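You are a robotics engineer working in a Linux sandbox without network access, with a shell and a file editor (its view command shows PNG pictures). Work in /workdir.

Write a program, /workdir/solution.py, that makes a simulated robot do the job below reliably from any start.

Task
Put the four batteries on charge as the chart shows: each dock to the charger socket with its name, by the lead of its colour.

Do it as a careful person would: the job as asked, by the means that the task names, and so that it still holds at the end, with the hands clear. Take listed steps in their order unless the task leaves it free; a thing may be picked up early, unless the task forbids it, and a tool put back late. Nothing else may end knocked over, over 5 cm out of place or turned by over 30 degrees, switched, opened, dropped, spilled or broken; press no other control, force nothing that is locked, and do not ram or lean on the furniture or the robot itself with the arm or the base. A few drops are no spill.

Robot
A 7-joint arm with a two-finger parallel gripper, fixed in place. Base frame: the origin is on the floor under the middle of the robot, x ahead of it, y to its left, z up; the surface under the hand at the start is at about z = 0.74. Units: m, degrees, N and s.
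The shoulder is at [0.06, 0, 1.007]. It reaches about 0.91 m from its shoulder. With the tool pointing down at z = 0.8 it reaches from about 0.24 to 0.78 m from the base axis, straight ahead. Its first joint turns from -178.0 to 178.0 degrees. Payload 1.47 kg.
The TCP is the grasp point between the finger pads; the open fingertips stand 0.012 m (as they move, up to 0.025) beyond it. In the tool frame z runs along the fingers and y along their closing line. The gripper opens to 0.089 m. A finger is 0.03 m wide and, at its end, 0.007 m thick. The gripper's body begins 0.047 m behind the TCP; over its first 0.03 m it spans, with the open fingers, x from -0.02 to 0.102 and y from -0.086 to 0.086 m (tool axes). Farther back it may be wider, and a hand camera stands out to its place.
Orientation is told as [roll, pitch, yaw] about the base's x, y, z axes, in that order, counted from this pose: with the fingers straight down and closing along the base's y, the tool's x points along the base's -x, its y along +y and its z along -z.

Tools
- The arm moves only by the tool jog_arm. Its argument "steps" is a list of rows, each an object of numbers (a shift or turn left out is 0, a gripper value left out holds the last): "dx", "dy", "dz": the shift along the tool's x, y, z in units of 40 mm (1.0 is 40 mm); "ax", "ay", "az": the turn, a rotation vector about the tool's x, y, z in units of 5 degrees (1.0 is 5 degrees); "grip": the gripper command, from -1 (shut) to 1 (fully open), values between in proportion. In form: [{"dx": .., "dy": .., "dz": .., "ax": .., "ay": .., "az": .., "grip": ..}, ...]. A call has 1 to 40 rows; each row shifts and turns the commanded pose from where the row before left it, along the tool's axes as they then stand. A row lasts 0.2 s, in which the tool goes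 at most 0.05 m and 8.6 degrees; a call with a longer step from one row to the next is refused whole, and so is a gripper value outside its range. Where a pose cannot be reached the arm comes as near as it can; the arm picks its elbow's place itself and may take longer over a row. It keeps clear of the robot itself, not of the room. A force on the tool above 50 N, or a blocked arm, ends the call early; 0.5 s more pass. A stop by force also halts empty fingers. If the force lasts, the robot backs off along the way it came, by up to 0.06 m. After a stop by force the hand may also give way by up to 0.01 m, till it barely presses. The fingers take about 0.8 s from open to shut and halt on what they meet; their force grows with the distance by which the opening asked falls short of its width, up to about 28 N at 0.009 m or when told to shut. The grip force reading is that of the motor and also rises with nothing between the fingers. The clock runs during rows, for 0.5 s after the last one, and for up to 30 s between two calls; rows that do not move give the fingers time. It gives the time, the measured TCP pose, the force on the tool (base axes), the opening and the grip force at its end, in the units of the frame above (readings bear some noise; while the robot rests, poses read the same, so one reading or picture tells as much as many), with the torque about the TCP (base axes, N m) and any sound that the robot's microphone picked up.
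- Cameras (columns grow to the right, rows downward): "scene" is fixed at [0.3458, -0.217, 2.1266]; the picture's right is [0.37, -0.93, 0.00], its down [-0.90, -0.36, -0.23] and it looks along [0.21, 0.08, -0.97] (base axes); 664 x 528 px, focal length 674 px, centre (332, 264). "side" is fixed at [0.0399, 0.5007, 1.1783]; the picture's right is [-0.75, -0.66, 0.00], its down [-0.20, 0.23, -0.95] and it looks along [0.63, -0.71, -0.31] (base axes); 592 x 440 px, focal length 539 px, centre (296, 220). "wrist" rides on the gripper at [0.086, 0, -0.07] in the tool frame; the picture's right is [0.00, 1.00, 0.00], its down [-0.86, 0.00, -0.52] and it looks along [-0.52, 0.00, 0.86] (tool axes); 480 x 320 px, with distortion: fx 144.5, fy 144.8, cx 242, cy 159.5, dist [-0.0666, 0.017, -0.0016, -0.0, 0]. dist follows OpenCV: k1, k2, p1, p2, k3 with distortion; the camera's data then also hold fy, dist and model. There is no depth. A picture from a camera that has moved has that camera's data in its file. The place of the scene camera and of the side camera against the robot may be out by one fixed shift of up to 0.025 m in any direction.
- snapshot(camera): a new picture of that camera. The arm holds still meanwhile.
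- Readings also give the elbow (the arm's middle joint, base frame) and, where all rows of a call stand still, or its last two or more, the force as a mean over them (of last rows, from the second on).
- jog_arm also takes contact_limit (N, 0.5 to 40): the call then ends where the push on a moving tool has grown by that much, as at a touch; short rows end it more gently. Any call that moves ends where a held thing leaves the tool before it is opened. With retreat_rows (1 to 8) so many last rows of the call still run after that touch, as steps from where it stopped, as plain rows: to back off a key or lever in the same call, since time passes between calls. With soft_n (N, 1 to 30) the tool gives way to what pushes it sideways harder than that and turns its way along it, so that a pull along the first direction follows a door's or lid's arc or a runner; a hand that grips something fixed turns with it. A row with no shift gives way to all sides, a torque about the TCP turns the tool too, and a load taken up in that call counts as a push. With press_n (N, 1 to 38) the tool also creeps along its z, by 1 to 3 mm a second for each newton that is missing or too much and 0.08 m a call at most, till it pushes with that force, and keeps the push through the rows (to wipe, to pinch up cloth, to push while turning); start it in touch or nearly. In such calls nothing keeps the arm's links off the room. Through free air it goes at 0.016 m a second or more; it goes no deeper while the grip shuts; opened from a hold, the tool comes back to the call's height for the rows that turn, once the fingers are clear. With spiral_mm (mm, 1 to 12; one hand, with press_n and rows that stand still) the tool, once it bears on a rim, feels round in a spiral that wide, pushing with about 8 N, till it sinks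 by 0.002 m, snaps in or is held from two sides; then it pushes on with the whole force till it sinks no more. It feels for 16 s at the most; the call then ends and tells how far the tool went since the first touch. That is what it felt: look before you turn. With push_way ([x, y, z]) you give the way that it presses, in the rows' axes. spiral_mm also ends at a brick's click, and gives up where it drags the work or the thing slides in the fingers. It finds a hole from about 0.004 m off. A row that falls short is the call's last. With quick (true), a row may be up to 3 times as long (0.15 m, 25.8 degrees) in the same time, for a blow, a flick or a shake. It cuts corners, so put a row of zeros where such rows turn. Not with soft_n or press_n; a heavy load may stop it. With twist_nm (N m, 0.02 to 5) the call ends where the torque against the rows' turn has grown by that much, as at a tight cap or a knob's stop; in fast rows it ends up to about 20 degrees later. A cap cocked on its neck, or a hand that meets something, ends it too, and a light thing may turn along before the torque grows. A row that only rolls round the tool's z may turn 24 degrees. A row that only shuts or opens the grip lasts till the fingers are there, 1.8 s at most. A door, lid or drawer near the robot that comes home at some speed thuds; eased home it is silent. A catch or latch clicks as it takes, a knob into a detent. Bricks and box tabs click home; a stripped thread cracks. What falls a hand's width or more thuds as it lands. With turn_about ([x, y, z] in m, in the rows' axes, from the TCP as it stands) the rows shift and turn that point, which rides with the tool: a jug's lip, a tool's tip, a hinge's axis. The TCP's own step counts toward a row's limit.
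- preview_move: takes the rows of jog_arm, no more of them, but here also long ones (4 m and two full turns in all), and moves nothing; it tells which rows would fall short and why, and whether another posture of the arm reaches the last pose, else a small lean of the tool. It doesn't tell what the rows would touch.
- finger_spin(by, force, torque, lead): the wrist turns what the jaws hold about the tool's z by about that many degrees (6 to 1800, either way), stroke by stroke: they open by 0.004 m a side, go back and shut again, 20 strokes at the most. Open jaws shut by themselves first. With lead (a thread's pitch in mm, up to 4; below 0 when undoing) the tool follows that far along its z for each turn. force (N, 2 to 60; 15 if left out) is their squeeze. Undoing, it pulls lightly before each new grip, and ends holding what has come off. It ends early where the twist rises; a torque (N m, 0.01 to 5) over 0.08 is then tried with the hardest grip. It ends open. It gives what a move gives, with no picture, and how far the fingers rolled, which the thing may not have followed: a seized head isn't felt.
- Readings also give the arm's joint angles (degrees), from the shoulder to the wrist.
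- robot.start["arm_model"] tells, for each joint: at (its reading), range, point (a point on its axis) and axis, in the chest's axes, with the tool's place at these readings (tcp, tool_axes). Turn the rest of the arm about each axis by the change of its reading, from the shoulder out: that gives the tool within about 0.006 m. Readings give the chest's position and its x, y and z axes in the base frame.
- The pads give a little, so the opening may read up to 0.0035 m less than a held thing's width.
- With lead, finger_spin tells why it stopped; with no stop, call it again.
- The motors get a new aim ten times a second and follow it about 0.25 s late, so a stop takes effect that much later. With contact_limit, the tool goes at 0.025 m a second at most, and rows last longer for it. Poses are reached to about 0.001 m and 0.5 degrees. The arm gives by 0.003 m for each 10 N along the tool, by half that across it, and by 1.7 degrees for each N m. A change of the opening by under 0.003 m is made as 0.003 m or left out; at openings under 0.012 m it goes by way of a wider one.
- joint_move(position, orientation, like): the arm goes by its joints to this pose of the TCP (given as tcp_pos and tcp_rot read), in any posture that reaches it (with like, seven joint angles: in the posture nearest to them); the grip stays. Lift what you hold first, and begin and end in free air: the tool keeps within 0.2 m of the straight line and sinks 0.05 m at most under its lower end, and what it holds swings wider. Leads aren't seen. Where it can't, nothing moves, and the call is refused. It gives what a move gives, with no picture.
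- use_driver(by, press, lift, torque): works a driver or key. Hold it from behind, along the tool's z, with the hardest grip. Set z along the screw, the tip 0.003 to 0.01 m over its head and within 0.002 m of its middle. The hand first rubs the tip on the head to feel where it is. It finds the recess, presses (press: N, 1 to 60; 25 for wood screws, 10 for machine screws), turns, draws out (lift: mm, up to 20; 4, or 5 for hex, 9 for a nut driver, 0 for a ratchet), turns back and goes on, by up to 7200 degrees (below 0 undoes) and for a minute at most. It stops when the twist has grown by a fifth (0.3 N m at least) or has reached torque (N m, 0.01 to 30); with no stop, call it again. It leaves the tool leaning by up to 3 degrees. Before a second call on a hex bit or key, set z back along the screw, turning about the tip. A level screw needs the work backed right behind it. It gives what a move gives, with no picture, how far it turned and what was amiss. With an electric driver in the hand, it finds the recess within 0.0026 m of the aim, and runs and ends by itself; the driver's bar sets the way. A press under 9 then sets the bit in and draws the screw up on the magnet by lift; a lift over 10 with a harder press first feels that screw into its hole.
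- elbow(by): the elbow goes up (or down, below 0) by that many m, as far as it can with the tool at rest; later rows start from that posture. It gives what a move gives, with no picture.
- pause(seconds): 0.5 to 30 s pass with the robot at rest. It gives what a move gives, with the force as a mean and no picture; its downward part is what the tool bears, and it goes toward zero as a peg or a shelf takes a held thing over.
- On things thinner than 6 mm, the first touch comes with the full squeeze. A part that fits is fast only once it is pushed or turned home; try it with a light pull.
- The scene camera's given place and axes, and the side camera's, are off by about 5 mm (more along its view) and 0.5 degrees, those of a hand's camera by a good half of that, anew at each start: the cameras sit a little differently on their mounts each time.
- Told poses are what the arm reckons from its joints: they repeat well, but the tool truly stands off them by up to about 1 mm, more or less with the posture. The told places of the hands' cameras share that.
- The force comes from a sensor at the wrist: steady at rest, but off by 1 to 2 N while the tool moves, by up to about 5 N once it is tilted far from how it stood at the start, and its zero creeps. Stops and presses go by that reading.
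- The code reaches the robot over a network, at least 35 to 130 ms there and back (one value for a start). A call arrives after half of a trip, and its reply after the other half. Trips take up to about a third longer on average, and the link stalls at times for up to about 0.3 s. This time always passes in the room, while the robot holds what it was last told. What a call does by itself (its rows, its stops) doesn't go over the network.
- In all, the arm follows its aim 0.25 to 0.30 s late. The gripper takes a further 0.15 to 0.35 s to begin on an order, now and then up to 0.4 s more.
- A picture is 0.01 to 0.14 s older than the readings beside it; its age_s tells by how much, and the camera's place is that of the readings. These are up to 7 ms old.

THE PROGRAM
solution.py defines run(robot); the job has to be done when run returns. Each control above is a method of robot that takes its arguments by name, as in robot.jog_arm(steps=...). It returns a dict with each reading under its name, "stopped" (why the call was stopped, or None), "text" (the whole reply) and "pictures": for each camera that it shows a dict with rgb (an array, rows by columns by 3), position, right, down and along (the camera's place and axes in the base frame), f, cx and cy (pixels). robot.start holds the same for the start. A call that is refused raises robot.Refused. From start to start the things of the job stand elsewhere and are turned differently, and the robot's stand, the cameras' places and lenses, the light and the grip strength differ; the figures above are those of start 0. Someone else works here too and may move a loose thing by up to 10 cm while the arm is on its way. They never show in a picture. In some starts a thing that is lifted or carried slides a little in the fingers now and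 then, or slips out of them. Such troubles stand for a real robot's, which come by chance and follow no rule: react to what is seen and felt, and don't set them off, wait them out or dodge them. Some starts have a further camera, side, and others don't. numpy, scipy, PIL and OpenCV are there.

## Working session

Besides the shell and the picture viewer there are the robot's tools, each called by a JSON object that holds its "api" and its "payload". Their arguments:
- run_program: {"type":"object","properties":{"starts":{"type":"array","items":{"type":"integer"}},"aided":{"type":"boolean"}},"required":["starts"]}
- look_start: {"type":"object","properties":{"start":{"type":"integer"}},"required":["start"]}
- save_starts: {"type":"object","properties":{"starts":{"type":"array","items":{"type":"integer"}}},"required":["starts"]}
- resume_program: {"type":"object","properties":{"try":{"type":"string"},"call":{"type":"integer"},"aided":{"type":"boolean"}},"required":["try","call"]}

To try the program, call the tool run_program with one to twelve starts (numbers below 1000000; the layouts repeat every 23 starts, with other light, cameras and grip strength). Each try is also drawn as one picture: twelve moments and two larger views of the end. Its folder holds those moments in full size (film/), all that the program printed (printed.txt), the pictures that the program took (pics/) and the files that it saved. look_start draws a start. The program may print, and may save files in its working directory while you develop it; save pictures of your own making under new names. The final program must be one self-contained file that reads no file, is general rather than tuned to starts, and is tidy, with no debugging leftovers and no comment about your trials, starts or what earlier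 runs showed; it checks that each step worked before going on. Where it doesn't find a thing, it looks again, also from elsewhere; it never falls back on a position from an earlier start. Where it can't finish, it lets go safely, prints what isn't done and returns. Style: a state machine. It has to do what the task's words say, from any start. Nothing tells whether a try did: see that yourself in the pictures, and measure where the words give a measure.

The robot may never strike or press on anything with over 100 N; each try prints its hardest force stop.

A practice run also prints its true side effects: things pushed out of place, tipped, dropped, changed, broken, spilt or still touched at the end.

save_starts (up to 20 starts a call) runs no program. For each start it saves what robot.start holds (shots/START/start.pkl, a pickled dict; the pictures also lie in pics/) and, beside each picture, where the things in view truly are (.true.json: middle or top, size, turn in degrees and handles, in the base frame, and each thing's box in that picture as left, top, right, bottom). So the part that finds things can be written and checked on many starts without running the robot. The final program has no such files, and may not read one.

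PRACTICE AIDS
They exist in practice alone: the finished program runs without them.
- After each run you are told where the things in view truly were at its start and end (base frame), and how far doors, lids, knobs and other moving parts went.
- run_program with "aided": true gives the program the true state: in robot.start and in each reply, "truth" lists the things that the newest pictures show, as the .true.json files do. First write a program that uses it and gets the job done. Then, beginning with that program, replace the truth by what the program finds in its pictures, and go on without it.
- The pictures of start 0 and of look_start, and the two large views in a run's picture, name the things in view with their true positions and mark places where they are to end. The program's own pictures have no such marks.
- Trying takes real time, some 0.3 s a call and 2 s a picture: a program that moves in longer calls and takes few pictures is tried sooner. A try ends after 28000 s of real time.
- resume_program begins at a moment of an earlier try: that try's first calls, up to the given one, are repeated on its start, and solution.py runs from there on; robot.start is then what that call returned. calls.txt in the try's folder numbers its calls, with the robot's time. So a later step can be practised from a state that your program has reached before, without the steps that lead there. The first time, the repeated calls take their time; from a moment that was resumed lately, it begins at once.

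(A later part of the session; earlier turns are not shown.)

```bash
cd /workdir; cat src/e_job.py
```

```text
# --------------------------------------------------------------------------------------------- job

FIRST_LOOKS = [(0.5, 0.0, 0.96), (0.47, 0.08, 0.99), (0.47, -0.08, 0.99), (0.52, 0.0, 0.93)]
SURVEY_LOOKS = [(-0.19, 0.0, 0.17, 17), (-0.26, 0.08, 0.15, 0), (-0.26, -0.08, 0.15, 0),
                (-0.16, -0.14, 0.13, 10), (-0.16, 0.14, 0.13, 10)]
AIMS = [(0, 0), (0, 0.004), (0, -0.004), (0.003, 0), (-0.003, 0),
        (0.003, 0.004), (-0.003, 0.004), (0.003, -0.004), (-0.003, -0.004)]
AIM_HIGH, PUSH_STEP, RIM_DEPTH = 0.002, 0.002, 0.0032
ROCK_FORCE, MAX_PUSH = 15.0, 34.0
MAX_GAP = 0.0025
# Where a held plug's front edge may show. A lit front face makes the plug look longer; at a socket it is in shade.
SHIFTS_ON_TABLE, SHIFTS_AT_SOCKET = (-0.003, 0.009), (-0.0012, 0.0038)
MAX_SETBACKS, MAX_STAGINGS, MAX_SURVEYS = 20, 3, 80


class Job:
    """The state machine. Each state is a method that returns the next state, or None at the end.

    prepare -> find_station -> survey -> choose -> approach -> grasp -> carry -> insert -> verify -> survey
    choose and approach go to relocate when a lead has to be moved clear first, carry and insert go to put_down
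    when they fail, verify goes to reseat when a plug is not home, and survey ends by inspect -> finish.
    """

    def __init__(self, robot):
        self.arm = Arm(robot)
        self.mount = self.wood = self.station = None
        self.leads, self.views, self.table = [], [], None
        self.lead = self.socket = self.plug = self.grip = self.transfer = None
        self.held = None
        self.station_looks, self.surveys = iter(FIRST_LOOKS), 0

    # Helpers

    @property
    def taken(self):
        return [y for lead in self.leads for y in lead.seated]

    @property
    def todo(self):
        return [lead for lead in self.leads if lead.open_sockets and lead.setbacks < MAX_SETBACKS]

    def pose(self, x, y, z, tilt=TILT):
        """The tool facing the station, at a place in the station's frame."""
        return Frame(self.station.to_base([x, y, z]), hand(self.station.heading, tilt))

    def look(self):
        return self.arm.look(self.mount, self.wood)

    def travel(self, pose):
        """Goes to a pose over everything that lies on the table, turning the hand where there is room."""
        ends = [frame.at_height(max(frame.origin[2] - TABLE, TRAVEL_Z)) for frame in (self.arm.tool, pose)]
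        turns = [turning_place(self.station, end) for end in ends if abs(wrap(end.heading - self.station.heading)) > 5]
        return self.arm.move(ends[0], *turns, ends[1], pose)

    def lying_on(self, lead):
        """The colours of the other leads that lie on this one."""
        return set().union(*(self.table.lying_on(plug) for plug in lead.plugs)) - {lead.colour}

    def in_the_way(self, lead):
        """The loose leads to move before this one is taken up, the topmost first. It may be one of them itself."""
        tangled = self.lying_on(lead)
        as_found = {other.colour for other in self.todo if not other.seated and not other.stagings}
        if lead.colour in as_found:
            tangled |= self.table.touching(lead.colour) & as_found
        found = [other for other in self.todo if other.blocks(lead) or other.colour in tangled]
        if tangled or self.table.is_crossed(lead.plugs):
            found.append(lead)
        return sorted((other for other in found if other.plugs and not other.seated and other.stagings < MAX_STAGINGS),
                      key=lambda other: len(self.lying_on(other)))

    def next_end(self, lead):
        """The plug and socket to join next: the end that leads the way there, and so that the cable gets no loop."""
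        if lead.seated:
            return lead.plugs[0], lead.open_sockets[0]
        if len(lead.plugs) == 1:
            return lead.plugs[0], lead.sockets[int(self.table.curl(lead.plugs[0]) > 0)]
        plugs = sorted(lead.plugs, key=lambda plug: self.table.curl(plug) + 300 * plug.frame.origin[1])
        end = int(np.mean(lead.sockets) > np.mean(lead.places, axis=0)[1])
        return plugs[end], lead.sockets[end]

    def take(self, grip, play):
        """Comes down to within some play of a grip and shuts the jaws. Tells whether the fingers got there."""
        arm = self.arm
        arm.jaws(grip.opening)
        entry = grip.pose.moved([grip.run_in, 0, 0])
        if not self.travel(entry.raised(0.025)):
            return False
        rest = arm.force
        arm.move(*[entry] * bool(grip.run_in), grip.pose, contact_limit=4)
        if np.linalg.norm(arm.tool.origin - grip.pose.origin) > play or np.linalg.norm(arm.force - rest) > 12:
            return False
        arm.jaws(grip.gap)
        return True

    def take_plug(self):
        """Takes the chosen plug by its body. Tells whether it is seen to sit in the fingers as it should."""
        if not self.take(self.grip, 0.0035):
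            return False
        self.held = self.plug.frame.from_base(self.arm.tool.origin) * [1, 0, 1]
        pinched = self.arm.opening > FLAT_WIDTH and self.grip.clutter > MAX_CLUTTER
        return not pinched and self.holds_plug(*SHIFTS_ON_TABLE)

    def let_go(self):
        """Opens the jaws a little and draws the fingers straight out."""
        arm = self.arm
        arm.jaws(max(arm.opening + 0.01 * (arm.grip == -1), 0.02))
        arm.move(arm.tool.moved([0, 0, -0.04]))
        arm.jaws(NARROW_OPENING)
        self.held = None

    def withdraw(self):
        """Lets go and lifts the hand slowly. Where a cable has caught on a finger, it gives way and tries again."""
        arm = self.arm
        self.let_go()
        low = arm.tool
        for _ in range(4):
            if arm.move(arm.tool.at_height(FREE_Z), contact_limit=6):
                return
            pull = arm.force * [1, 1, 0]
            note("snag", pull)
            slack = Frame(arm.tool.origin + 0.03 * pull / (np.linalg.norm(pull) + 0.5), low.axes)
            arm.move(slack.at_height(low.origin[2] - TABLE), contact_limit=6)
            arm.jaws(0)

    def setback(self):
        self.lead.setbacks += 1
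        return self.survey

    def holds_plug(self, least, most):
        """Whether the plug is felt and seen to be held as it was taken. Setbacks make the picture count less."""
        if not MIN_WIDTH < self.arm.opening < MAX_WIDTH:
            note("held width", self.arm.opening)
            return False
        plug = Frame(self.arm.tool.origin, self.arm.tool.axes @ hand(0).T).moved(-self.held)
        shift = find_end(self.look(), self.lead.colour, plug, 1)
        note("held", shift, self.arm.opening)
        if shift is None:
            return self.lead.setbacks > 5 and self.arm.opening < FLAT_WIDTH
        return max(least - shift, shift - most) < 0.0004 * self.lead.setbacks

    def holding(self, plug):
        """The tool's pose that brings the held plug into this frame."""
        return Frame(plug.to_base(self.held), plug.axes @ hand(0))

    def aiming(self, back, side, up):
        """The tool's pose with the pin's tip at an offset from the socket's mouth, allowing for the arm's sag."""
        return self.holding(self.station.moved([-PIN_TIP - back, self.socket + side, SOCKET_Z + AIM_HIGH + up]))

    def push(self, entry):
        """Pushes on from the pose of first touch, and draws back unless it snaps. Tells "home", "rim" or "stuck"."""
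        arm, way = self.arm, self.station.axes[:, 0]
        arm.move(Frame(entry.origin - 0.003 * way, entry.axes), step=0.005)
        start, rest, pushed, outcome = arm.tool.origin, arm.force, 0.0, None
        arm.snapped = False
        trace = []  # dev
        while outcome is None:
            arm.nudge(PUSH_STEP * way)
            pushed += PUSH_STEP
            trace.append(f"{(arm.tool.origin - entry.origin) @ way * 1000:.1f}:{(rest - arm.force) @ way:.0f}")  # dev
            if not arm.snapped and (rest - arm.force) @ way > ROCK_FORCE:
                arm.rock(self.station.to_base([0, self.socket, SOCKET_Z]))
                trace.append("R")  # dev
            depth, force = (arm.tool.origin - entry.origin) @ way, (rest - arm.force) @ way
            if arm.snapped:
                outcome = "home"
            elif force > ROCK_FORCE + 4 * self.lead.jams and depth < RIM_DEPTH:
                outcome = "rim"
            elif force > MAX_PUSH or pushed > 0.032 or arm.opening < MIN_WIDTH:
                outcome = "stuck"
        note("push", self.lead.colour, self.socket, outcome, *trace, arm.force - rest)
        arm.nudge(way * ((arm.tool.origin - start) @ way - pushed if outcome == "home" else -pushed))
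        return outcome

    def gap_before(self, lead, socket):
        """Goes before a socket and sees how far the lead's plug stands off the face; None if it is not there."""
        self.travel(self.pose(-0.1, socket, TRAVEL_Z))
        gap = seat_gap(self.look(), self.station, lead.colour, socket)
        note("gap", lead.colour, socket, gap)
        return gap

    # States

    def prepare(self):
        """Turns the hand so that its camera is on the far side, by the way that unwinds the wrist."""
        arm = self.arm
        middle = np.array([0.42, np.clip(arm.tool.origin[1], -0.1, 0.1), 1.03])
        arm.move(Frame(middle, arm.tool.axes @ turn("z", -np.sign(arm.joints[6]) * 90)))
        first = Frame(np.array(FIRST_LOOKS[0]), hand(0, 25))
        arm.move(first)
        arm.settle(first)
        return self.find_station

    def find_station(self):
        """Finds the station, fits the camera's mount on it, and reads which socket belongs to which dock."""
        arm, place = self.arm, next(self.station_looks, None)
        if place is None:
            return self.finish
        arm.move(Frame(np.array(place), hand(0, 25)))
        arm.jaws(FULL_OPENING)
        views = [arm.look()]
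        mount = views[0].mount = rough_mount(views[0])
        self.station = rough_station(views[0])
        if self.station is None:
            return self.find_station
        arm.move(self.pose(-0.14, place[1] / 4, 0.13, tilt=22))
        views.append(arm.look(mount))
        arm.jaws(NARROW_OPENING)
        for y in (-0.12, 0, 0.12):
            arm.move(self.pose(-0.125, y + place[1] / 4, 0.07))
            views.append(arm.look(mount))
        fit = adjust(views, mount, rough_station(views[3]) or self.station)
        if fit is None:
            return self.find_station
        self.mount, self.station = fit
        self.wood = wood_colour(views[0], self.station)
        for view in views:
            view.wood = self.wood
        wiring = read_station(views, self.station)
        note("station", self.station.origin, self.station.heading, wiring)
        if wiring is None:
            return self.find_station
        self.leads = [Lead(colour, self.station, sorted(sockets)) for colour, sockets in wiring.items()]
        return self.survey

    def survey(self):
        """Maps the table and finds the loose plugs, from more places while some are missing."""
        self.surveys += 1
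        self.travel(self.pose(*SURVEY_LOOKS[0]))
        self.arm.settle(self.pose(*SURVEY_LOOKS[0]))
        if not self.todo or self.surveys > MAX_SURVEYS:
            return self.inspect
        self.views, found = [], {lead.colour: [] for lead in self.todo}
        for place in SURVEY_LOOKS:
            if self.views:
                self.travel(self.pose(*place))
            self.views.append(self.look())
            for lead in self.todo:
                found[lead.colour] += find_plugs(self.views[-1], self.station, lead.colour, self.taken)
                best = distinct(found[lead.colour])[:len(lead.open_sockets)]
                lead.plugs = [plug for plug in best if plug.sure] or best[:1]
            if len(self.views) > 2 and all(sum(plug.sure for plug in lead.plugs) == len(lead.open_sockets)
                                           for lead in self.todo):
                break
        self.table = Table(self.views, self.station, self.taken)
        note("survey", len(self.views), {l.colour: [(*self.station.from_base(p.frame.origin)[:2], p.frame.heading, p.match, self.table.curl(p)) for p in l.plugs] for l in self.todo})
        for lead in self.todo:
            for socket in lead.tried - lead.seated:
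                if seat_gap(self.views[0], self.station, lead.colour, socket) is not None:
                    self.lead, self.socket = lead, socket
                    return self.verify
        return self.choose

    def choose(self):
        """Picks the next plug and socket, or a lead that has to be pulled out of the way first."""
        def rank(lead):
            return (lead.setbacks // 5, len(lead.open_sockets), len(self.in_the_way(lead)),
                    -max(x for x, _ in lead.places))

        seen = [lead for lead in self.todo if lead.plugs]
        if not seen:
            for lead in self.todo:
                lead.setbacks += 5
            return self.survey
        lead = min(seen, key=rank)
        note("touch", {l.colour: (self.table.touching(l.colour), self.lying_on(l)) for l in seen if self.table.touching(l.colour) or self.lying_on(l)})
        for other in self.in_the_way(lead):
            other.stagings += 1
            self.transfer = next(filter(None, lead_transfers(self.table, other)), None)
            note("stage", other.colour, "for", lead.colour, self.transfer is not None)
            if self.transfer:
                self.lead = other
                return self.relocate
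        self.lead = lead
        self.plug, self.socket = self.next_end(lead)
        return self.approach

    def approach(self):
        """Looks at the chosen plug from near by and decides whether it can be taken as it lies."""
        lead = self.lead
        x, y, _ = self.station.from_base(self.plug.frame.origin)
        share = ramp(x, -0.24, -0.12)
        near, far = self.pose(min(x - 0.04 - 0.025 * share, -0.07), y, 0.085, TILT * share), self.pose(*SURVEY_LOOKS[0])
        poses = (near.toward(far, step) for step in np.arange(0, 1, 0.05))
        self.travel(next((pose for pose in poses if self.table.is_clear(pose)), far))
        view = self.look()
        nearby = sorted((plug for plug in find_plugs(view, self.station, lead.colour, self.taken)
                         if plug.sure and plug.distance(self.plug) < 0.04),
                        key=self.plug.distance)[:len(lead.open_sockets)]
        found = nearby and nearby[0].distance(self.plug) < 0.015
        if not found and self.plug.sure and lead.misses == 0:
            note("approach: not found", lead.colour)
            lead.misses += 1
            return self.setback()
        self.table, self.grip = Table(self.views + [view], self.station, self.taken), None
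        if found:
            self.plug = nearby[0]
            self.grip = body_grip(view, self.table, self.plug, GRIP_BACK)
        winding = lead.winding(self.plug.frame)
        note("approach", lead.colour, self.socket, self.station.from_base(self.plug.frame.origin)[:2], "winding", winding, self.plug.match, self.grip and (self.grip.clutter, self.grip.opening))
        direct = self.grip and lead.misses < 2 and (abs(winding) < 180 or lead.setbacks > 3)
        for tolerance in lead.tolerance * np.array([1, 1.5, 2.5, 4, 8]):
            if direct and self.grip.clutter < tolerance:
                return self.grasp
            self.transfer = plug_transfer(view, self.table, lead, self.plug, nearby, tolerance)
            note("tow", tolerance, self.transfer is not None)
            if self.transfer:
                lead.setbacks += 1
                return self.relocate
        return self.grasp if self.grip else self.setback()

    def relocate(self):
        """Lifts a lead, or one end of it, free of the others and lays it down elsewhere."""
        arm, grip, path = self.arm, self.transfer.grip, self.transfer.path
        note("relocate", self.lead.colour, self.station.from_base(grip.pose.origin), grip.pose.heading, grip.clutter, "top", path[0].origin[2] - TABLE, "to", self.station.from_base(path[-1].origin), path[-1].heading)
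        taken = self.take(grip, 0.007) and EMPTY_WIDTH < arm.opening < grip.width
        note("taken", taken, arm.opening)
        arrived = taken and arm.move(*path, contact_limit=5)
        if taken and not arrived and arm.opening > EMPTY_WIDTH:
            arm.move(arm.tool.at_height(path[-1].origin[2] - TABLE), contact_limit=4)
        self.withdraw()
        if taken:
            self.lead.misses = 0
        if arrived:
            return self.survey
        note("not arrived")
        self.lead.bad_grips.append(grip.pose.origin)
        return self.setback()

    def grasp(self):
        """Takes the plug from the table."""
        if self.take_plug():
            self.lead.misses = 0
            return self.carry
        self.lead.misses += 1
        self.withdraw()
        return self.setback()

    def carry(self):
        """Brings the plug before its socket and checks that it has not slid in the fingers."""
        arm = self.arm
        lifted, before = arm.tool.at_height(0.085), self.aiming(0.03, 0, 0.025)
        turned = turning_place(self.station, lifted.toward(before, 0.35).at_height(0.085))
        arrived = arm.move(lifted, turned, before, self.aiming(0.01, 0, 0), contact_limit=7)
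        return self.insert if arrived and self.holds_plug(*SHIFTS_AT_SOCKET) else self.put_down

    def insert(self):
        """Pushes the plug home, aiming a little to the sides when its pin meets the socket's rim."""
        self.lead.tried.add(self.socket)
        for side, up in AIMS:
            outcome = self.push(self.aiming(0, side, up))
            if outcome == "home":
                self.lead.seated.add(self.socket)
                self.let_go()
                return self.verify
            if outcome == "stuck" or self.arm.opening < MIN_WIDTH:
                break
        self.arm.move(self.aiming(0.03, side, up), contact_limit=20)
        self.lead.jams += 1
        return self.put_down

    def put_down(self):
        """Lays the plug on a free place, so that it can be taken anew."""
        arm = self.arm
        if arm.opening > 0.002:
            lifted = turning_place(self.station, arm.tool.at_height(0.085))
            places = plug_places(self.table, self.lead, arm.tool.origin)
            arm.move(lifted, *[self.holding(place).at_height(0.085) for place in places[:1]], contact_limit=7)
            arm.move(arm.tool.at_height(PLUG_HALF[2] + self.held[2]), contact_limit=3)
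        note("put down", self.lead.colour)
        self.withdraw()
        return self.setback()

    def verify(self):
        """Looks whether the plug is home. It counts as such only if it has also been heard to snap in."""
        gap = self.gap_before(self.lead, self.socket)
        if gap is not None and gap < MAX_GAP and self.socket in self.lead.seated:
            return self.survey
        self.lead.seated.discard(self.socket)
        if gap is None:
            self.lead.tried.discard(self.socket)
            return self.setback()
        self.plug = Plug(self.lead.colour, socket_frame(self.station, self.socket).moved([-gap, 0, 0]), 1.0)
        return self.reseat

    def reseat(self):
        """Takes a plug that sticks in its socket without being home, to draw it back and push it in anew."""
        pose = grip_pose(self.plug.frame.to_base([GRIP_BACK, 0, 0]), self.station.heading, TILT)
        self.grip = Grip(pose.raised(SOCKET_Z - PLUG_HALF[2]), 0.022, 0.0)
        self.lead.setbacks += 1
        if self.take_plug():
            return self.insert
        self.let_go()
        return self.survey

    def inspect(self):
        """Looks at every plug that was put in once more, and from close by at those that do not seem home."""
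        def home(gap):
            return gap is not None and gap < MAX_GAP

        gaps = {}
        for sockets in (DOCKS[:2], PORTS, DOCKS[2:]):
            self.travel(self.pose(-0.1, sockets.mean(), TRAVEL_Z))
            view = self.look()
            gaps |= {y: seat_gap(view, self.station, lead.colour, y)
                     for lead in self.leads for y in lead.seated if y in sockets}
        note("inspect", gaps)
        for lead in self.leads:
            lead.seated = {y for y in lead.seated if home(gaps[y]) or home(self.gap_before(lead, y))}
        return self.survey if self.todo and self.surveys <= MAX_SURVEYS else self.finish

    def finish(self):
        """Takes the empty hand away and tells what is not done."""
        if not self.leads:
            print("Not done: the charging station could not be found or read, so no dock is connected.")
            return None
        if self.held is not None:
            self.put_down()
        self.travel(self.pose(-0.22, 0, 0.22))
        missing = ", ".join(lead.colour for lead in self.leads if lead.open_sockets)
        print(f"Not done: these leads are not connected: {missing}." if missing else "All four docks are connected.")
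        return None


def run(robot):
    job = Job(robot)
    state = job.prepare
    while state:
        try:
            state = state()
        except robot.Refused as refusal:
            print(f"The robot refused a move: {refusal}")
            state = None if state == job.finish else job.finish
```

```bash
cd /workdir; cat src/d_arm.py
```

```text
# ------------------------------------------------------------------------------------------- plans

TRAVEL_Z, FREE_Z = 0.11, 0.17
ARC_DEPTH, STAGE_DEPTH, MAX_DEPTH = -0.15, -0.225, -0.385
MAX_CLUTTER, GRIP_BACK, GRIP_FRONT = 35.0, -0.0044, 0.019
MIN_WIDTH, FLAT_WIDTH, MAX_WIDTH = 0.011, 0.0145, 0.0195
EMPTY_WIDTH, CABLE_WIDTH, PIN_WIDTH = 0.0008, 0.005, 0.0075


@dataclass
class Lead:
    """What is known of one lead. Its two sockets are places along the station's face, the right one first."""
    colour: str
    station: Frame
    sockets: list
    seated: set = field(default_factory=set)
    tried: set = field(default_factory=set)
    plugs: list = field(default_factory=list)
    bad_grips: list = field(default_factory=list)
    setbacks: int = 0
    misses: int = 0
    jams: int = 0
    stagings: int = 0

    @property
    def open_sockets(self):
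        return [y for y in self.sockets if y not in self.seated]

    @property
    def anchor(self):
        """Where the cable leaves the plug that is in a socket; None if the lead is loose."""
        return socket_frame(self.station, min(self.seated)).to_base([-SLEEVE_END, 0, 0]) if self.seated else None

    @property
    def places(self):
        """Where the loose plugs lie, in the station's frame."""
        return [self.station.from_base(plug.frame.origin)[:2] for plug in self.plugs]

    @property
    def tolerance(self):
        """How much clutter the fingers may meet, which grows with each setback."""
        return MAX_CLUTTER + 10 * self.setbacks

    def failures_at(self, point):
        return sum(np.linalg.norm((point - bad)[:2]) < 0.02 for bad in self.bad_grips)

    def rest_heading(self, point):
        """The heading against the station that the cable gives a loose plug at this point."""
        if not self.seated:
            return 0.0
        side = 1 if self.sockets[0] in self.seated else -1
        return side * (side * (bearing(point - self.anchor) - self.station.heading) % 360 - 70)

    def winding(self, frame):
        """A loose plug's heading against the station, counted the way round that leaves no loop in the cable."""
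        rest = self.rest_heading(frame.origin)
        return rest + wrap(frame.heading - self.station.heading - rest)

    def tethered(self, point, length):
        """The nearest point to this one that a length of cable reaches from the anchor, if there is one."""
        if not self.seated:
            return point
        offset = point - self.anchor
        return self.anchor + offset * min(length / np.linalg.norm(offset), 1)

    def blocks(self, other):
        """Whether this lead is loose and has a plug where the other will pass or come to lie."""
        arc = [[x, y] for x in (0, 0.6 * ARC_DEPTH) for y in other.sockets] + [[ARC_DEPTH, np.mean(other.sockets)]]
        hull = cv2.convexHull(np.float32(other.places + arc))
        return self is not other and not self.seated and any(
            x > STAGE_DEPTH + 0.035 and cv2.pointPolygonTest(hull, (x, y), True) > -0.025 for x, y in self.places)


@dataclass
class Grip:
    """The fingers come down at an opening, a run-in ahead of the pose, and shut to a gap on less than a width."""
    pose: Frame
    opening: float
    clutter: float
    width: float = MAX_WIDTH
    run_in: float = 0.0
    gap: float = 0.0


@dataclass
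class Transfer:
    grip: Grip
    path: list


def grip_pose(point, heading, tilt):
    """The tool's pose with the fingertips just clear of the table, either side of this point."""
    axes = hand(heading, tilt)
    height = 0.0008 - FINGER_TIP * axes[2, 2] + FINGER_HALF * abs(axes[2, 0])
    return Frame(point - FINGER_TIP * axes[:, 2], axes).at_height(height)


def can_reach(table, pose):
    """Whether the hand can turn to this pose's heading over the table and come down to it."""
    above = pose.at_height(TRAVEL_Z)
    return (abs(wrap(pose.heading - bearing(pose.origin))) < MAX_HEADING
            and table.is_clear(turning_place(table.station, above), above, pose))


def turning_place(station, pose):
    """A place near this pose, away from the station and the table's sides, with the hand facing the station."""
    x, y, z = station.from_base(pose.origin)
    return Frame(station.to_base([min(x, -0.075), np.clip(y, -0.15, 0.15), z]), hand(station.heading))


def body_grip(view, table, plug, along):
    """The grip at a place along a plug's body whose fingers meet the least clutter; None if the hand has no room."""
    cells = grid(along + np.arange(-0.0176, 0.019, 0.001), np.arange(-0.035, 0.0355, 0.001), -0.004)
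    others = view.clutter * ~view.cover(plug.frame.to_base(corners(PLUG_HALF)), 2)
    clutter = view.at(others, plug.frame.to_base(cells), 0) * (np.abs(cells[..., 1]) > 0.006)
    options = []
    for opening in (0.019, 0.022, 0.025, 0.028):
        play = (opening - 0.019) / 2
        for offset in np.arange(-play, play + 1e-4, 0.0015):
            met = clutter[np.abs(cells[..., 1] - offset) < opening / 2 + FINGER_THICKNESS].sum()
            pose = grip_pose(plug.frame.to_base([along, offset, 0]), plug.frame.heading, TILT)
            options.append((met + 1500 * (abs(offset) - play), Grip(pose, opening, met)))
    grip = min(options, key=lambda option: option[0])[1]
    return grip if can_reach(table, grip.pose) else None


def pin_grip(table, plug):
    """The grip on a plug's pin, slid onto it from the front; None if the hand has no room."""
    pose = grip_pose(plug.frame.to_base([PLUG_HALF[0] + FINGER_HALF + 0.002, 0, 0]), plug.frame.heading, 0)
    footprint = grid(np.arange(PIN_TIP + 0.005, 0.06, 0.001), np.arange(-0.016, 0.0165, 0.001), 0)
    met = table.at(table.clutter, plug.frame.to_base(footprint)).sum() / 3
    return Grip(pose.raised(0.0015), 0.0125, met, PIN_WIDTH, run_in=0.012) if can_reach(table, pose) else None


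def cable_grips(table, lead, plug, span, ideal, tolerance):
    """The grips on a cable within a span of lengths from its plug, the best first, each with its cable point."""
    across = np.arange(-0.019, 0.0195, 0.001)
    cells, apart = grid(np.arange(-0.017, 0.0175, 0.001), across, 0), np.abs(across)
    snags = np.max([0.5 * table.raised[c] if c == lead.colour else table.glimpses[c] for c in COLOURS], axis=0)
    options = []
    for point, (opening, risk) in product(table.trace(plug, span[1]), ((0.022, 0), (0.014, 20))):
        places = point.frame.to_base(cells)
        met = (table.at(table.clutter, places, 1) * (apart > opening / 2 - 0.0035)
               + table.at(snags, places) * (1 + (apart < opening / 2)))
        met = risk + met[:, apart < opening / 2 + FINGER_THICKNESS + 0.0005].sum()
        if point.shown and point.length > span[0] and met < tolerance:
            for heading, tilt in product((point.frame.heading, point.frame.heading + 180), (0, 15, -15)):
                cost = (met + 100 * lead.failures_at(point.frame.origin) + 1000 * abs(point.length - ideal)
                        + abs(tilt) + 0.1 * abs(wrap(heading)))
                grip = Grip(grip_pose(point.frame.origin, heading, tilt), opening, met, CABLE_WIDTH)
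                options.append((cost, point, grip))
    options.sort(key=lambda option: option[0])
    return ((grip, point) for _, point, grip in options if can_reach(table, grip.pose))


def plug_places(table, lead, near):
    """Frames on the table in which one of the lead's plugs can be laid down and taken up again, the best first."""
    station = table.station
    points = station.to_base(grid(np.arange(-0.23, -0.07, 0.01), np.arange(-0.18, 0.181, 0.01), PLUG_HALF[2]))
    points = points.reshape(-1, 3)
    headings = lead.rest_heading(points) + np.zeros(len(points))
    costs = 20 * table.crowding(lead.colour, points) + 5 * np.linalg.norm(points - near, axis=1) + (headings / 90) ** 2
    for plug in lead.plugs:
        costs += 2 - 2 * ramp(np.linalg.norm(points - plug.frame.origin, axis=1), 0.03, 0.05)
    if lead.seated:
        costs += 100 * (np.abs(np.linalg.norm(points - lead.anchor, axis=1) - 0.165) > 0.045)
    frames = [Frame.level(points[i], station.heading + headings[i]) for i in costs.argsort()[:40]]
    return [frame for frame in frames
            if all(can_reach(table, grip_pose(frame.origin, frame.heading + swing, TILT)) for swing in (-25, 25))]


def lead_places(table, lead):
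    """Frames for the plugs of a lead that is laid down whole behind the connected ones, the best first."""
    station, lane = table.station, np.mean(lead.sockets)
    options = [(y, heading) for y in np.arange(-0.19, 0.191, 0.01) for heading in (-30, -15, 0, 15, 30)]
    frames = [Frame.level(station.to_base([STAGE_DEPTH, y, 0]), station.heading + heading) for y, heading in options]
    footprint = grid([-0.13, -0.09, -0.05, -0.01, 0.03], [-0.05, -0.02, 0.02, 0.05], 0).reshape(-1, 3)
    points = np.array([frame.to_base(footprint) for frame in frames])
    costs = (100 * table.crowding(lead.colour, points).mean(axis=1)
             + 100 * (np.abs(station.from_base(points)[..., 1]) > 0.23).any(axis=1)
             + [5 * abs(y - lane) + abs(heading) / 60 for y, heading in options])
    return [frames[i] for i in costs.argsort()[:12]]


def plan_lay(table, lead, grip, point, tail, place, swing):
    """How to lift a cable by this grip till a tail of it hangs, swing it, and lay it down backward from a place."""
    start, slack, height = point.frame.origin, CABLE_LENGTH - point.length - 0.025, tail + PIN_TIP + 0.04
    top = start + (0.25 * (lead.anchor - start) * [1, 1, 0] if lead.seated else 0) + [0, 0, height]
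    place = place.at_height(start[2] - TABLE + 0.002)
    place = place.moved([max(MAX_DEPTH - table.station.from_base(place.to_base([-tail, 0, 0]))[0], 0), 0, 0])
    arc = [[0, 0, height], [0, 0, tail + 0.01]] + [[-tail * np.cos(a), 0, tail * np.sin(a)] for a in (1, 0.5, 0)]
    spins = [np.eye(3)] + [turn("z", swing)] * len(arc)
    path = [Frame(lead.tethered(stop, slack) + spin @ (grip.pose.origin - start), spin @ grip.pose.axes)
            for stop, spin in zip([top, *place.to_base(arc)], spins)]
    path[-1] = path[-1].at_height(grip.pose.origin[2] - TABLE + 0.002)
    if abs(wrap(grip.pose.heading) + swing) < 125 and table.is_clear(grip.pose, *path) and can_reach(table, path[-1]):
        return Transfer(grip, path)
    return None


def plan_carry(table, plug, grip, place, height):
    """How to carry a plug to a place by a grip on it or just behind it, low enough for its lead not to turn over."""
    start, swing = grip.pose, wrap(place.heading - plug.frame.heading)
    end = Frame(place.to_base(plug.frame.from_base(start.origin)), turn("z", swing) @ start.axes)
    path = [start.raised(height), end.raised(height), end.raised(0.001)]
    if abs(wrap(start.heading) + swing) < 125 and table.is_clear(start, *path) and can_reach(table, end):
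        return Transfer(grip, path)
    return None


def lead_transfers(table, lead):
    """Ways to move a whole lead. It is laid down across the plane that it hangs in, so that its plugs land apart."""
    places = lead_places(table, lead)
    for span, plug in product(((0.11, 0.17), (0.05, 0.17)), lead.plugs):
        for grip, point in islice(cable_grips(table, lead, plug, span, CABLE_LENGTH / 2, lead.tolerance), 30):
            tail = SLEEVE_END + max(point.length, CABLE_LENGTH - point.length) - 0.015
            for place in places:
                for swing in sorted((place.heading + side - wrap(grip.pose.heading) for side in (90, -90)), key=abs):
                    yield plan_lay(table, lead, grip, point, tail, place, swing)


def end_transfers(table, lead, plug, tolerance):
    """Ways to move one plug by its cable to where it can be taken. The cable tells which way the plug points."""
    plug = max(plug, Plug(plug.colour, plug.frame.reversed, plug.match), key=lambda way: len(table.trace(way, 0.06)))
    places = plug_places(table, lead, plug.frame.origin)
    for grip, point in islice(cable_grips(table, lead, plug, (0.02, 0.15), 0.03, tolerance), 30):
        pointing, tail = bearing(plug.frame.origin - point.frame.origin), SLEEVE_END + point.length
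        for place in places:
            yield (plan_lay(table, lead, grip, point, tail, place, wrap(place.heading - pointing))
                   if lead.seated or point.length > 0.052 else plan_carry(table, plug, grip, place, 0.015))


def front_transfers(view, table, lead, plugs, tolerance):
    """Ways to move a plug by its front end. Of two side by side, the foremost one is taken away from the other."""
    middle = np.mean([plug.frame.origin for plug in plugs], axis=0)
    for plug in sorted(plugs, key=lambda plug: plug.frame.from_base(middle)[0]):
        aside = plug.frame.to_base([0, -0.06 * np.sign(plug.frame.from_base(middle)[1]), 0])
        grips = filter(None, (body_grip(view, table, plug, GRIP_FRONT), pin_grip(table, plug)))
        for grip in sorted(grips, key=lambda grip: grip.clutter):
            if grip.clutter < tolerance and not lead.failures_at(grip.pose.origin):
                for place in plug_places(table, lead, aside):
                    yield plan_carry(table, plug, grip, place, 0.04)


def sweep_transfers(table, lead, plug, tolerance):
    """Ways to draw a plug out from under its lead's seated end, with both strands running loosely through the jaws."""
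    station, others = table.station, other_colours(table, lead.colour)
    for socket in lead.seated:
        for side in np.sign(lead.open_sockets[0] - socket) * np.array([1, -1]):
            start, end = (grip_pose(station.to_base([x, socket + side * y, 0]), station.heading, TILT)
                          for x, y in ((-0.075, 0), (-0.11, 0.09)))
            way = station.to_base(grid(np.arange(-0.12, -0.06, 0.002), socket + side * np.arange(0, 0.1, 0.002), 0))
            grip = Grip(start, 0.026, 1.5 * MAX_CLUTTER + 100 * lead.failures_at(start.origin), gap=0.0125)
            if (abs(station.from_base(plug.frame.origin)[1] - socket) < 0.03 and grip.clutter < tolerance
                    and table.at(others, way).mean() < 0.01 and can_reach(table, start) and table.is_clear(start, end)):
                yield Transfer(grip, [end])


def plug_transfer(view, table, lead, plug, nearby, tolerance):
    """A way to move a plug that cannot be taken as it lies, given the lead's plugs that show near it; or None."""
    by_cable = end_transfers(table, lead, plug, tolerance)
    by_front = front_transfers(view, table, lead, nearby, tolerance) if nearby else []
    ways = (by_front, by_cable) if len(nearby) > 1 else (by_cable, by_front)
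    return next(filter(None, chain(*ways, sweep_transfers(table, lead, plug, tolerance))), None)


# --------------------------------------------------------------------------------------------- arm

class Arm:
    """The robot's controls in terms of frames."""

    FINGERS_DOWN = np.diag([-1.0, 1.0, -1.0])

    def __init__(self, robot):
        self.robot = robot
        self.grip, self.snapped = 1.0, False
        self._take(robot.start)

    def _take(self, reply):
        self.tool = Frame(np.array(reply["tcp_pos"], float), turn("xyz", reply["tcp_rot"]) @ self.FINGERS_DOWN)
        self.opening, self.joints = reply["width"], reply["joint angles"]
        self.force = np.array(reply["contact_force"], float)
        self.snapped |= "snap" in reply["text"]
        return reply["stopped"]

    def _rows(self, start, end, step):
        shift = end.origin - start.origin
        spin = Rotation.from_matrix(start.axes.T @ end.axes).as_rotvec()
        count = int(max(1, np.ceil(np.linalg.norm(shift) / step), np.ceil(np.degrees(np.linalg.norm(spin)) / 7)))
        rows = []
        for i in range(count):
            axes = start.axes @ Rotation.from_rotvec(spin * i / count).as_matrix()
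            values = np.r_[axes.T @ shift / 0.04, np.degrees(spin) / 5] / count
            rows.append(dict(zip(("dx", "dy", "dz", "ax", "ay", "az"), values.tolist()), grip=self.grip))
        return rows

    def move(self, *path, step=0.035, **options):
        """Goes through the frames in straight lines. Tells whether it got there without being stopped."""
        rows = [row for a, b in zip((self.tool,) + path, path) for row in self._rows(a, b, step)]
        for i in range(0, len(rows), 40):
            if self._take(self.robot.jog_arm(steps=rows[i:i + 40], **options)):
                return False
        return np.linalg.norm(self.tool.origin - path[-1].origin) < 0.005

    def nudge(self, shift):
        """Shifts the commanded pose, so that a blocked tool pushes harder, and lets the force settle."""
        rows = self._rows(self.tool, Frame(self.tool.origin + shift, self.tool.axes), 0.004)
        self._take(self.robot.jog_arm(steps=rows + [{"grip": self.grip}] * 2))

    def rock(self, point):
        """Tips the tool up and down about a point while it keeps pushing, which frees a pin that binds."""
        rows = [{"ay": share, "grip": self.grip} for share in (0.5, 0.5, 0, -1, -0.5, -0.5, 0, 1, 0, 0)]
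        self._take(self.robot.jog_arm(steps=rows, turn_about=self.tool.from_base(point).tolist()))

    def jaws(self, opening):
        self.grip = float(np.clip(2 * opening / FULL_OPENING - 1, -1, 1))
        self._take(self.robot.jog_arm(steps=[{"grip": self.grip}] * 2))

    def settle(self, pose):
        """Takes the posture with the elbow up and the wrist unwound, if the arm has drifted from it and can."""
        if max(abs(self.joints[2]), abs(self.joints[4]) / 8, abs(self.joints[6]) / 8) > 12:
            angles = Rotation.from_matrix(pose.axes @ self.FINGERS_DOWN).as_euler("xyz", degrees=True)
            with suppress(self.robot.Refused):
                self._take(self.robot.joint_move(position=pose.origin.tolist(), orientation=angles.tolist(),
                                                 like=[float(bearing(pose.origin)), 5, 0, 125, 0, 30, 0]))

    def look(self, mount=None, wood=None):
        return View(self.robot.snapshot(camera="wrist")["pictures"]["wrist"], self.tool, self.opening, mount, wood)
```

```bash
cd /workdir; cat src/a_head.py src/b_view.py
```

```text
"""Connects each battery dock to the charger socket of its name, by the lead of its colour.

All seeing is done with the wrist camera. Lengths are in metres, angles in degrees, forces in newtons.
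The station's frame has its origin on the table under the middle of the charger's face, with x into
the face, y to the left and z up. A plug's frame has x toward its pin.
"""
from contextlib import suppress
from dataclasses import dataclass, field
from functools import cached_property
from itertools import chain, islice, product

import cv2
import numpy as np
from scipy import ndimage
from scipy.optimize import least_squares, linear_sum_assignment
from scipy.spatial.transform import Rotation

TABLE = 0.74
COLOURS = ("red", "blue", "yellow", "green")

# The charging station, in its own frame.
DOCKS = np.array([0.217, 0.129, -0.129, -0.217])
PORTS = np.array([0.06, 0.02, -0.02, -0.06])
SOCKET_Z = 0.036
LABEL_HALF, LABEL_FOOT, LABEL_TOP = 0.0375, 0.0434, 0.057
PANEL_HALF, PANEL_FOOT = 0.0833, 0.0139
WORD_HALF, WORD_FOOT, WORD_TOP = 0.0175, 0.0468, 0.0541
STATION_HALF, BOARD_LIP = 0.265, 0.007
STATION_PROFILE = [(-0.002, 0.0), (-0.002, 0.07), (0.02, 0.13), (0.13, 0.13), (0.13, 0.0)]

# A lead: the half sizes of a plug's body, the ends of its pin and sleeve from its middle, the cable.
PLUG_HALF = np.array([0.0133, 0.0065, 0.0065])
PIN_TIP, SLEEVE_END = 0.0228, 0.023
CABLE_LENGTH = 0.28

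# The hand, with points on its outline in the tool's frame: fingers, knuckles, body, wrist and camera.
FULL_OPENING, NARROW_OPENING = 0.089, 0.03
FINGER_TIP, FINGER_HALF, FINGER_THICKNESS = 0.0252, 0.015, 0.008
TILT, MAX_HEADING = 20.0, 140.0
HAND_POINTS = np.array([[x, side * y, z] for xs, y, z in [
    ((-0.015, 0.016), 0.02, 0.024), ((-0.015, 0.016), 0.035, -0.02), ((-0.015, 0.016), 0.056, -0.06),
    ((-0.025, 0.025), 0.05, -0.05), ((-0.038, 0.038), 0.045, -0.15), ((-0.058,), 0.015, -0.09),
    ((-0.058,), 0.015, -0.125), ((-0.06, 0.06), 0.055, -0.22), ((-0.06, 0.06), 0.055, -0.3),
    ((0.09,), 0.014, -0.06), ((0.11,), 0.014, -0.085),
] for x in xs for side in (1, -1)])

# The cells of the table's maps, in the station's frame.
MAP_STEP = 0.0015
MAP_X, MAP_Y = np.arange(-0.45, 0.12, MAP_STEP), np.arange(-0.48, 0.48, MAP_STEP)
WALL_MARGIN = 0.008


def turn(axis, degrees):
    return Rotation.from_euler(axis, degrees, degrees=True).as_matrix()


def hand(heading, tilt=TILT):
    """The tool's axes with the camera on the side of the heading and the fingers leaning that way."""
    return turn("z", heading) @ turn("y", -tilt) @ np.diag([1.0, -1.0, -1.0])


def wrap(degrees):
    return (degrees + 180.0) % 360.0 - 180.0


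def bearing(vectors):
    return np.degrees(np.arctan2(vectors[..., 1], vectors[..., 0]))


def corners(half):
    return np.array([[x, y, z] for x in (-1, 1) for y in (-1, 1) for z in (-1, 1)]) * half


def grid(xs, ys, zs):
    return np.squeeze(np.stack(np.meshgrid(xs, ys, zs, indexing="ij"), -1))


@dataclass
class Frame:
    origin: np.ndarray
    axes: np.ndarray

    @classmethod
    def level(cls, origin, heading):
        return cls(np.array(origin, float), turn("z", heading))

    @property
    def heading(self):
        return float(bearing(self.axes[:, 0]))

    @property
    def reversed(self):
        return Frame(self.origin, self.axes @ turn("z", 180))

    def to_base(self, points):
        return np.asarray(points, float) @ self.axes.T + self.origin

    def from_base(self, points):
        return (np.asarray(points, float) - self.origin) @ self.axes

    def moved(self, shift):
        """This frame shifted along its own axes."""
        return Frame(self.to_base(shift), self.axes)

    def raised(self, height):
        return Frame(self.origin + [0, 0, height], self.axes)

    def at_height(self, height):
        """This frame at a height over the table."""
        return self.raised(TABLE + height - self.origin[2])

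    def toward(self, other, share):
        spin = Rotation.from_matrix(self.axes.T @ other.axes).as_rotvec()
        return Frame(self.origin + share * (other.origin - self.origin),
                     self.axes @ Rotation.from_rotvec(share * spin).as_matrix())


# ---------------------------------------------------------------------------------------- pictures

def sample(image, pixels, outside=np.nan):
    """The image's values at pixel positions of any shape."""
    flat = pixels.reshape(-1, 2)
    padded = np.zeros((-(-len(flat) // 1000) * 1000, 2), np.float32)
    padded[:len(flat)] = flat
    values = cv2.remap(image, padded.reshape(-1, 1000, 2), None, cv2.INTER_LINEAR,
                       borderMode=cv2.BORDER_CONSTANT, borderValue=(outside,) * 4)
    return values.reshape((-1,) + image.shape[2:])[:len(flat)].reshape(pixels.shape[:-1] + image.shape[2:])


def ramp(value, low, high):
    return np.clip((value - low) / (high - low), 0.0, 1.0)


class View:
    """A wrist picture with the hand's pose. The mount corrects the camera's told place and turn."""

    def __init__(self, picture, tool, opening, mount=None, wood=None):
        self.picture, self.tool, self.opening = picture, tool, opening
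        self.mount = np.zeros(6) if mount is None else mount
        self.wood = wood
        self.rgb = picture["rgb"].astype(np.float32)
        self.value = self.rgb.max(axis=2)
        u, _, vt = np.linalg.svd(np.array([picture["right"], picture["down"], picture["along"]]).T)
        self.told = Frame(np.array(picture["position"], float), u @ vt)

    @property
    def camera(self):
        return Frame(self.told.to_base(self.mount[:3]),
                     self.told.axes @ Rotation.from_rotvec(self.mount[3:]).as_matrix())

    def project(self, points):
        pic, local = self.picture, self.camera.from_base(points)
        depth = np.maximum(local[..., 2], 0.4 * np.hypot(local[..., 0], local[..., 1]) + 1e-6)
        x, y = local[..., 0] / depth, local[..., 1] / depth
        k1, k2, p1, p2, k3 = pic.get("dist", np.zeros(5))
        r = x * x + y * y
        gain = 1 + r * (k1 + r * (k2 + r * k3))
        u = x * gain + 2 * p1 * x * y + p2 * (r + 2 * x * x)
        v = y * gain + 2 * p2 * x * y + p1 * (r + 2 * y * y)
        return np.stack([pic["cx"] - 0.5 + pic["f"] * u, pic["cy"] - 0.5 + pic.get("fy", pic["f"]) * v], -1)

    def at(self, image, points, outside=np.nan):
        return sample(image, self.project(points), outside)

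    def cover(self, points, grow=0):
        """The mask of the pixels that the convex hull of the points hides."""
        mask = np.zeros(self.value.shape, np.uint8)
        cv2.fillConvexPoly(mask, cv2.convexHull(np.round(self.project(points)).astype(np.int32).reshape(-1, 2)), 1)
        return cv2.dilate(mask, np.ones((2 * grow + 1,) * 2, np.uint8)) > 0

    @cached_property
    def chroma(self):
        """Log ratios of red and of blue to green, zero on the table's wood whatever the light."""
        logs = np.log((cv2.GaussianBlur(self.rgb, (0, 0), 0.6) + 6) / (self.wood + 6))
        return logs[..., 0] - logs[..., 1], logs[..., 2] - logs[..., 1]

    @cached_property
    def colours(self):
        """For each lead's colour, how fully each pixel has it, from 0 to 1."""
        red, blue = self.chroma
        lit = ramp(self.value / self.wood.max(), 0.15, 0.3)
        masks = {"red": ramp(red + 0.6 * blue, 0.2, 0.65) * ramp(red, 0.05, 0.2) * ramp(blue + 0.3 * red, 0, 0.1),
                 "blue": ramp(blue - 0.5 * red, 0.45, 0.8) * ramp(blue, 0.3, 0.5),
                 "yellow": (ramp(-blue - 1.5 * red, 0.18, 0.7)
                            * ramp(-0.35 * blue - abs(red - 0.12 * blue), -0.06, 0.02)),
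                 "green": ramp(-red, 0.15, 0.52) * ramp(-0.3 * red - blue, -0.05, 0.1)}
        return {name: (mask * lit).astype(np.float32) for name, mask in masks.items()}

    @cached_property
    def clutter(self):
        """How unlike the bare table each pixel is, by its hue or its darkness, from 0 to 1."""
        dark = 1 - ramp(self.value / self.wood.max(), 0.2, 0.35)
        return np.maximum(ramp(np.hypot(*self.chroma), 0.25, 0.45), dark).astype(np.float32)

    @cached_property
    def hidden(self):
        """The pixels that show the hand itself."""
        inner = self.opening / 2
        sections = [(0.025, inner, inner + 0.008), (0.0, inner, inner + 0.013),
                    (-0.022, inner - 0.001, inner + 0.022), (-0.058, 0.008, max(0.058, inner + 0.04))]
        mask = self.cover(self.tool.to_base(grid([-0.02, 0.03], [-0.055, 0.055], [-0.047, -0.07])))
        for side in (1, -1):
            for pair in zip(sections, sections[1:]):
                mask |= self.cover(self.tool.to_base([[x, side * y, z] for z, *ys in pair for y in ys
                                                      for x in (-0.015, 0.016)]), 1)
        return mask


# ------------------------------------------------------------------------- the station and the mount

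def edge(start, end, count, bright):
    """Rows of a point on an edge, the edge's direction and the direction of its brighter side."""
    along = np.subtract(end, start)
    return np.hstack([np.linspace(start, end, count), np.tile(along / np.linalg.norm(along), (count, 1)),
                      np.tile(bright, (count, 1))])


def finger_edges(opening):
    """The outline of the dark fingers, in the tool's frame, when fully open or at the narrow opening."""
    tip = 0.0113 if opening > 0.06 else 0.0239
    front, back, inner, outer = 0.0158, -0.0137, opening / 2, opening / 2 + 0.0072
    rows = []
    for s in (1, -1):
        rows += [edge([front, s * (inner + 0.0025), tip], [front, s * (inner + 0.005), tip], 3, [0, 0, 1]),
                 edge([0.01, s * inner, tip], [-0.01, s * inner, tip], 5, [0, -s, 0]),
                 edge([back, s * inner, tip - 0.005], [back, s * inner, tip - 0.028], 5, [0, -s, 0]),
                 edge([front, s * outer, tip - 0.003], [front, s * outer, tip - 0.011], 3, [0, s, 0])]
    return np.vstack(rows)


def face_edges():
    """The outlines of the docks' labels and of the charger's panel, in the station's frame."""
    rows = [edge([0, -0.075, PANEL_FOOT], [0, 0.075, PANEL_FOOT], 6, [0, 0, 1])]
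    rows += [edge([0, y - 0.034, LABEL_FOOT], [0, y + 0.034, LABEL_FOOT], 5, [0, 0, 1]) for y in DOCKS]
    for s in (1, -1):
        rows.append(edge([0, s * PANEL_HALF, 0.02], [0, s * PANEL_HALF, 0.06], 4, [0, -s, 0]))
        rows += [edge([0, y, LABEL_FOOT + 0.004], [0, y, LABEL_TOP - 0.004], 2, [0, -s, 0])
                 for y in DOCKS + s * LABEL_HALF]
    return np.vstack(rows)


def edge_pixels(view, frame, edges):
    """Where edge points are expected in the picture, and their normals toward the brighter side."""
    pixels = view.project(frame.to_base(edges[:, :3]))
    along = view.project(frame.to_base(edges[:, :3] + 1e-4 * edges[:, 3:6])) - pixels
    bright = view.project(frame.to_base(edges[:, :3] + 1e-4 * edges[:, 6:])) - pixels
    normals = along[:, ::-1] * [-1, 1] / (np.linalg.norm(along, axis=1, keepdims=True) + 1e-12)
    return pixels, normals * np.sign((normals * bright).sum(axis=1, keepdims=True))


def measure_edges(view, frame, edges, reach):
    """The edge points that show within reach pixels: their model points, pixels and normals."""
    pixels, normals = edge_pixels(view, frame, edges)
    steps = np.arange(-reach - 2, reach + 2.01, 0.25)
    profiles = sample(view.value, pixels[:, None] + steps[:, None] * normals[:, None])
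    taps = np.linspace(-2, 2, 17)
    kernel = taps * np.exp(-taps ** 2 / 1.28)
    slopes = np.lib.stride_tricks.sliding_window_view(np.nan_to_num(profiles), 17, axis=1) @ kernel
    peak = slopes.argmax(axis=1)
    found = (np.isfinite(profiles).all(axis=1) & (peak > 0) & (peak < slopes.shape[1] - 1)
             & (slopes.max(axis=1) > 12 * kernel[taps > 0].sum()))
    slopes, peak = slopes[found], peak[found]
    before, top, after = (slopes[np.arange(len(peak)), peak + k] for k in (-1, 0, 1))
    offsets = -reach + 0.25 * (peak + 0.5 * (before - after) / np.minimum(before - 2 * top + after, -1e-9))
    return edges[found, :3], pixels[found] + offsets[:, None] * normals[found], normals[found]


def measure_ports(view, station):
    """The charger's dark sockets that show, each as two measures like those of an edge."""
    span = np.arange(-0.009, 0.0091, 0.0004)
    patch = grid(0, span, span)
    radius = np.linalg.norm(patch, axis=-1)
    points, pixels = [], []
    for y in PORTS:
        model = np.array([0, y, SOCKET_Z])
        middle = model
        for _ in range(3):
            values = view.at(view.value, station.to_base(middle + patch))
            ground = np.median(values[(radius > 0.007) & (radius < 0.009)])
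            darkness = (ground - values) * (radius < 0.0075)
            if not darkness.max() > 0.2 * ground:
                break
            weights = np.maximum(darkness - 0.3 * darkness.max(), 0)
            middle = middle + np.tensordot(weights, patch, 2) / weights.sum()
        else:
            points += [model] * 2
            pixels += [view.project(station.to_base(middle))] * 2
    return np.reshape(points, (-1, 3)), np.reshape(pixels, (-1, 2)), np.tile(np.eye(2), (len(points) // 2, 1))


def misfit(view, frame, measures):
    points, pixels, normals = measures
    return ((view.project(frame.to_base(points)) - pixels) * normals).sum(axis=1)


def rough_mount(view):
    """The shift of the camera that lays the fingers' outline best on the picture."""
    edges = finger_edges(view.opening)
    image = cv2.GaussianBlur(np.minimum(view.value, 0.8 * np.median(view.value)), (0, 0), 0.8)
    span = np.arange(-0.012, 0.0121, 0.001)
    shifts = grid(span, span, span[::2]).reshape(-1, 3)
    view.mount = np.zeros(6)
    normals = edge_pixels(view, view.tool, edges)[1]
    pixels = view.project(view.tool.to_base(edges[:, :3]) - (shifts @ view.told.axes.T)[:, None])
    contrast = (sample(image, pixels + 1.5 * normals, 0) - sample(image, pixels - 1.5 * normals, 0)).mean(axis=1)
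    return np.r_[shifts[contrast.argmax()], np.zeros(3)]


def rough_station(view):
    """The station's frame from the light and dark pattern of its face, or None."""
    step = 0.003
    span = np.arange(-85, 86) * step
    panel = np.abs(span) < PANEL_HALF
    labels = np.abs(span[:, None] - DOCKS).min(axis=1) < LABEL_HALF
    pattern = {0.006: np.zeros_like(panel), 0.024: panel, 0.0495: panel | labels, 0.066: panel}
    template = np.stack(list(pattern.values()), -1).astype(np.float32).reshape(1, -1)
    image = cv2.GaussianBlur(view.value, (0, 0), 0.7)
    best, station = 0.5, None
    for heading in np.arange(-30, 31, 2):
        places = grid(np.arange(0.45, 0.9, 0.002), np.arange(-0.65, 0.65, step), TABLE) @ turn("z", heading).T
        seen = np.stack([view.at(image, places + [0, 0, z], 40) for z in pattern], -1)
        scores = cv2.matchTemplate(seen.reshape(len(seen), -1), template, cv2.TM_CCOEFF_NORMED)[:, ::len(pattern)]
        row, column = np.unravel_index(scores.argmax(), scores.shape)
        if scores[row, column] > best:
            best, station = scores[row, column], Frame.level(places[row, column + len(span) // 2], heading)
    return station


def adjust(views, mount, station):
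    """Fits the camera's mount and the station's frame to all views together; None if they fit badly."""
    spread = np.array([0.004] * 3 + [0.007] * 3)
    state = np.r_[mount, station.origin, station.heading]

    def unpack(x):
        for view in views:
            view.mount = x[:6]
        return Frame.level(x[6:9], x[9])

    for reach in (6, 4, 3, 2, 1.5):
        station = unpack(state)
        fingers = [measure_edges(v, v.tool, finger_edges(v.opening), min(reach, 2)) for v in views]
        faces = [measure_edges(v, station, face_edges(), reach) for v in views]
        ports = [measure_ports(v, station) for v in views]

        def residuals(x):
            frame = unpack(x)
            return np.concatenate([misfit(v, v.tool, m) / 0.6 for v, m in zip(views, fingers)]
                                  + [misfit(v, frame, m) / 0.4 for v, m in zip(views, faces)]
                                  + [misfit(v, frame, m) / 0.2 for v, m in zip(views, ports) if reach < 4]
                                  + [x[:6] / spread, [(x[8] - TABLE) / 0.0003]])

        state = least_squares(residuals, state, x_scale=np.r_[spread, [0.003] * 3, 1], loss="soft_l1").x
    station = unpack(state)
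    errors = np.abs(np.concatenate([misfit(v, station, m) for v, m in zip(views, ports)]))
    return (state[:6], station) if (errors < 0.7).sum() >= 16 else None


def wood_colour(view, station):
    pixels = view.at(view.rgb, station.to_base(grid(np.arange(-0.25, -0.03, 0.004), np.arange(-0.2, 0.2, 0.004), 0)))
    return np.nanmedian(pixels.reshape(-1, 3), axis=0)


def read_station(views, station):
    """For each lead's colour, the places of its dock and of the charger's socket with the dock's name."""
    def face(y, half, foot, top):
        points = station.to_base(grid(0, y + np.linspace(half, -half, 160), np.linspace(top, foot, 24)))
        nearest = min(views, key=lambda view: np.linalg.norm(view.camera.origin - points[80, 12])
                      + np.isnan(view.at(view.value, points)).any())
        return nearest, points.transpose(1, 0, 2)

    hues, names = [], []
    for y in DOCKS:
        view, points = face(y, LABEL_HALF - 0.003, LABEL_FOOT + 0.0018, LABEL_TOP - 0.0015)
        hues.append([view.at(view.colours[colour], points, 0).mean() for colour in COLOURS])
        label = view.at(view.rgb, points, 0)
        ground = np.median(np.hstack([label[:, :10], label[:, -10:]]), axis=(0, 1))
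        ink = np.abs((label - ground).sum(axis=2))
        columns = np.flatnonzero(ink.mean(axis=0) >= 0.4 * np.percentile(ink.mean(axis=0), 90))
        names.append(cv2.GaussianBlur(cv2.resize(ink[:, columns[0]:columns[-1] + 1], (144, 20)), (0, 0), 2))
    likeness = np.zeros((4, 4))
    for j, y in enumerate(PORTS):
        view, points = face(y, WORD_HALF / 0.9, WORD_FOOT - 0.0007, WORD_TOP + 0.0007)
        ink = -view.at(view.value, points, 0)
        for i, name in enumerate(names):
            likeness[i, j] = max(cv2.matchTemplate(ink, cv2.resize(name, (width, 20)), cv2.TM_CCOEFF_NORMED).max()
                                 for width in (136, 140, 144, 148))
    docks, colours = linear_sum_assignment(hues, maximize=True)
    ports = linear_sum_assignment(likeness, maximize=True)[1]
    if np.array(hues)[docks, colours].min() < 0.15 or likeness[docks, ports].mean() < 0.45:
        return None
    return {COLOURS[c]: (DOCKS[d], PORTS[p]) for d, c, p in zip(docks, colours, ports)}
```

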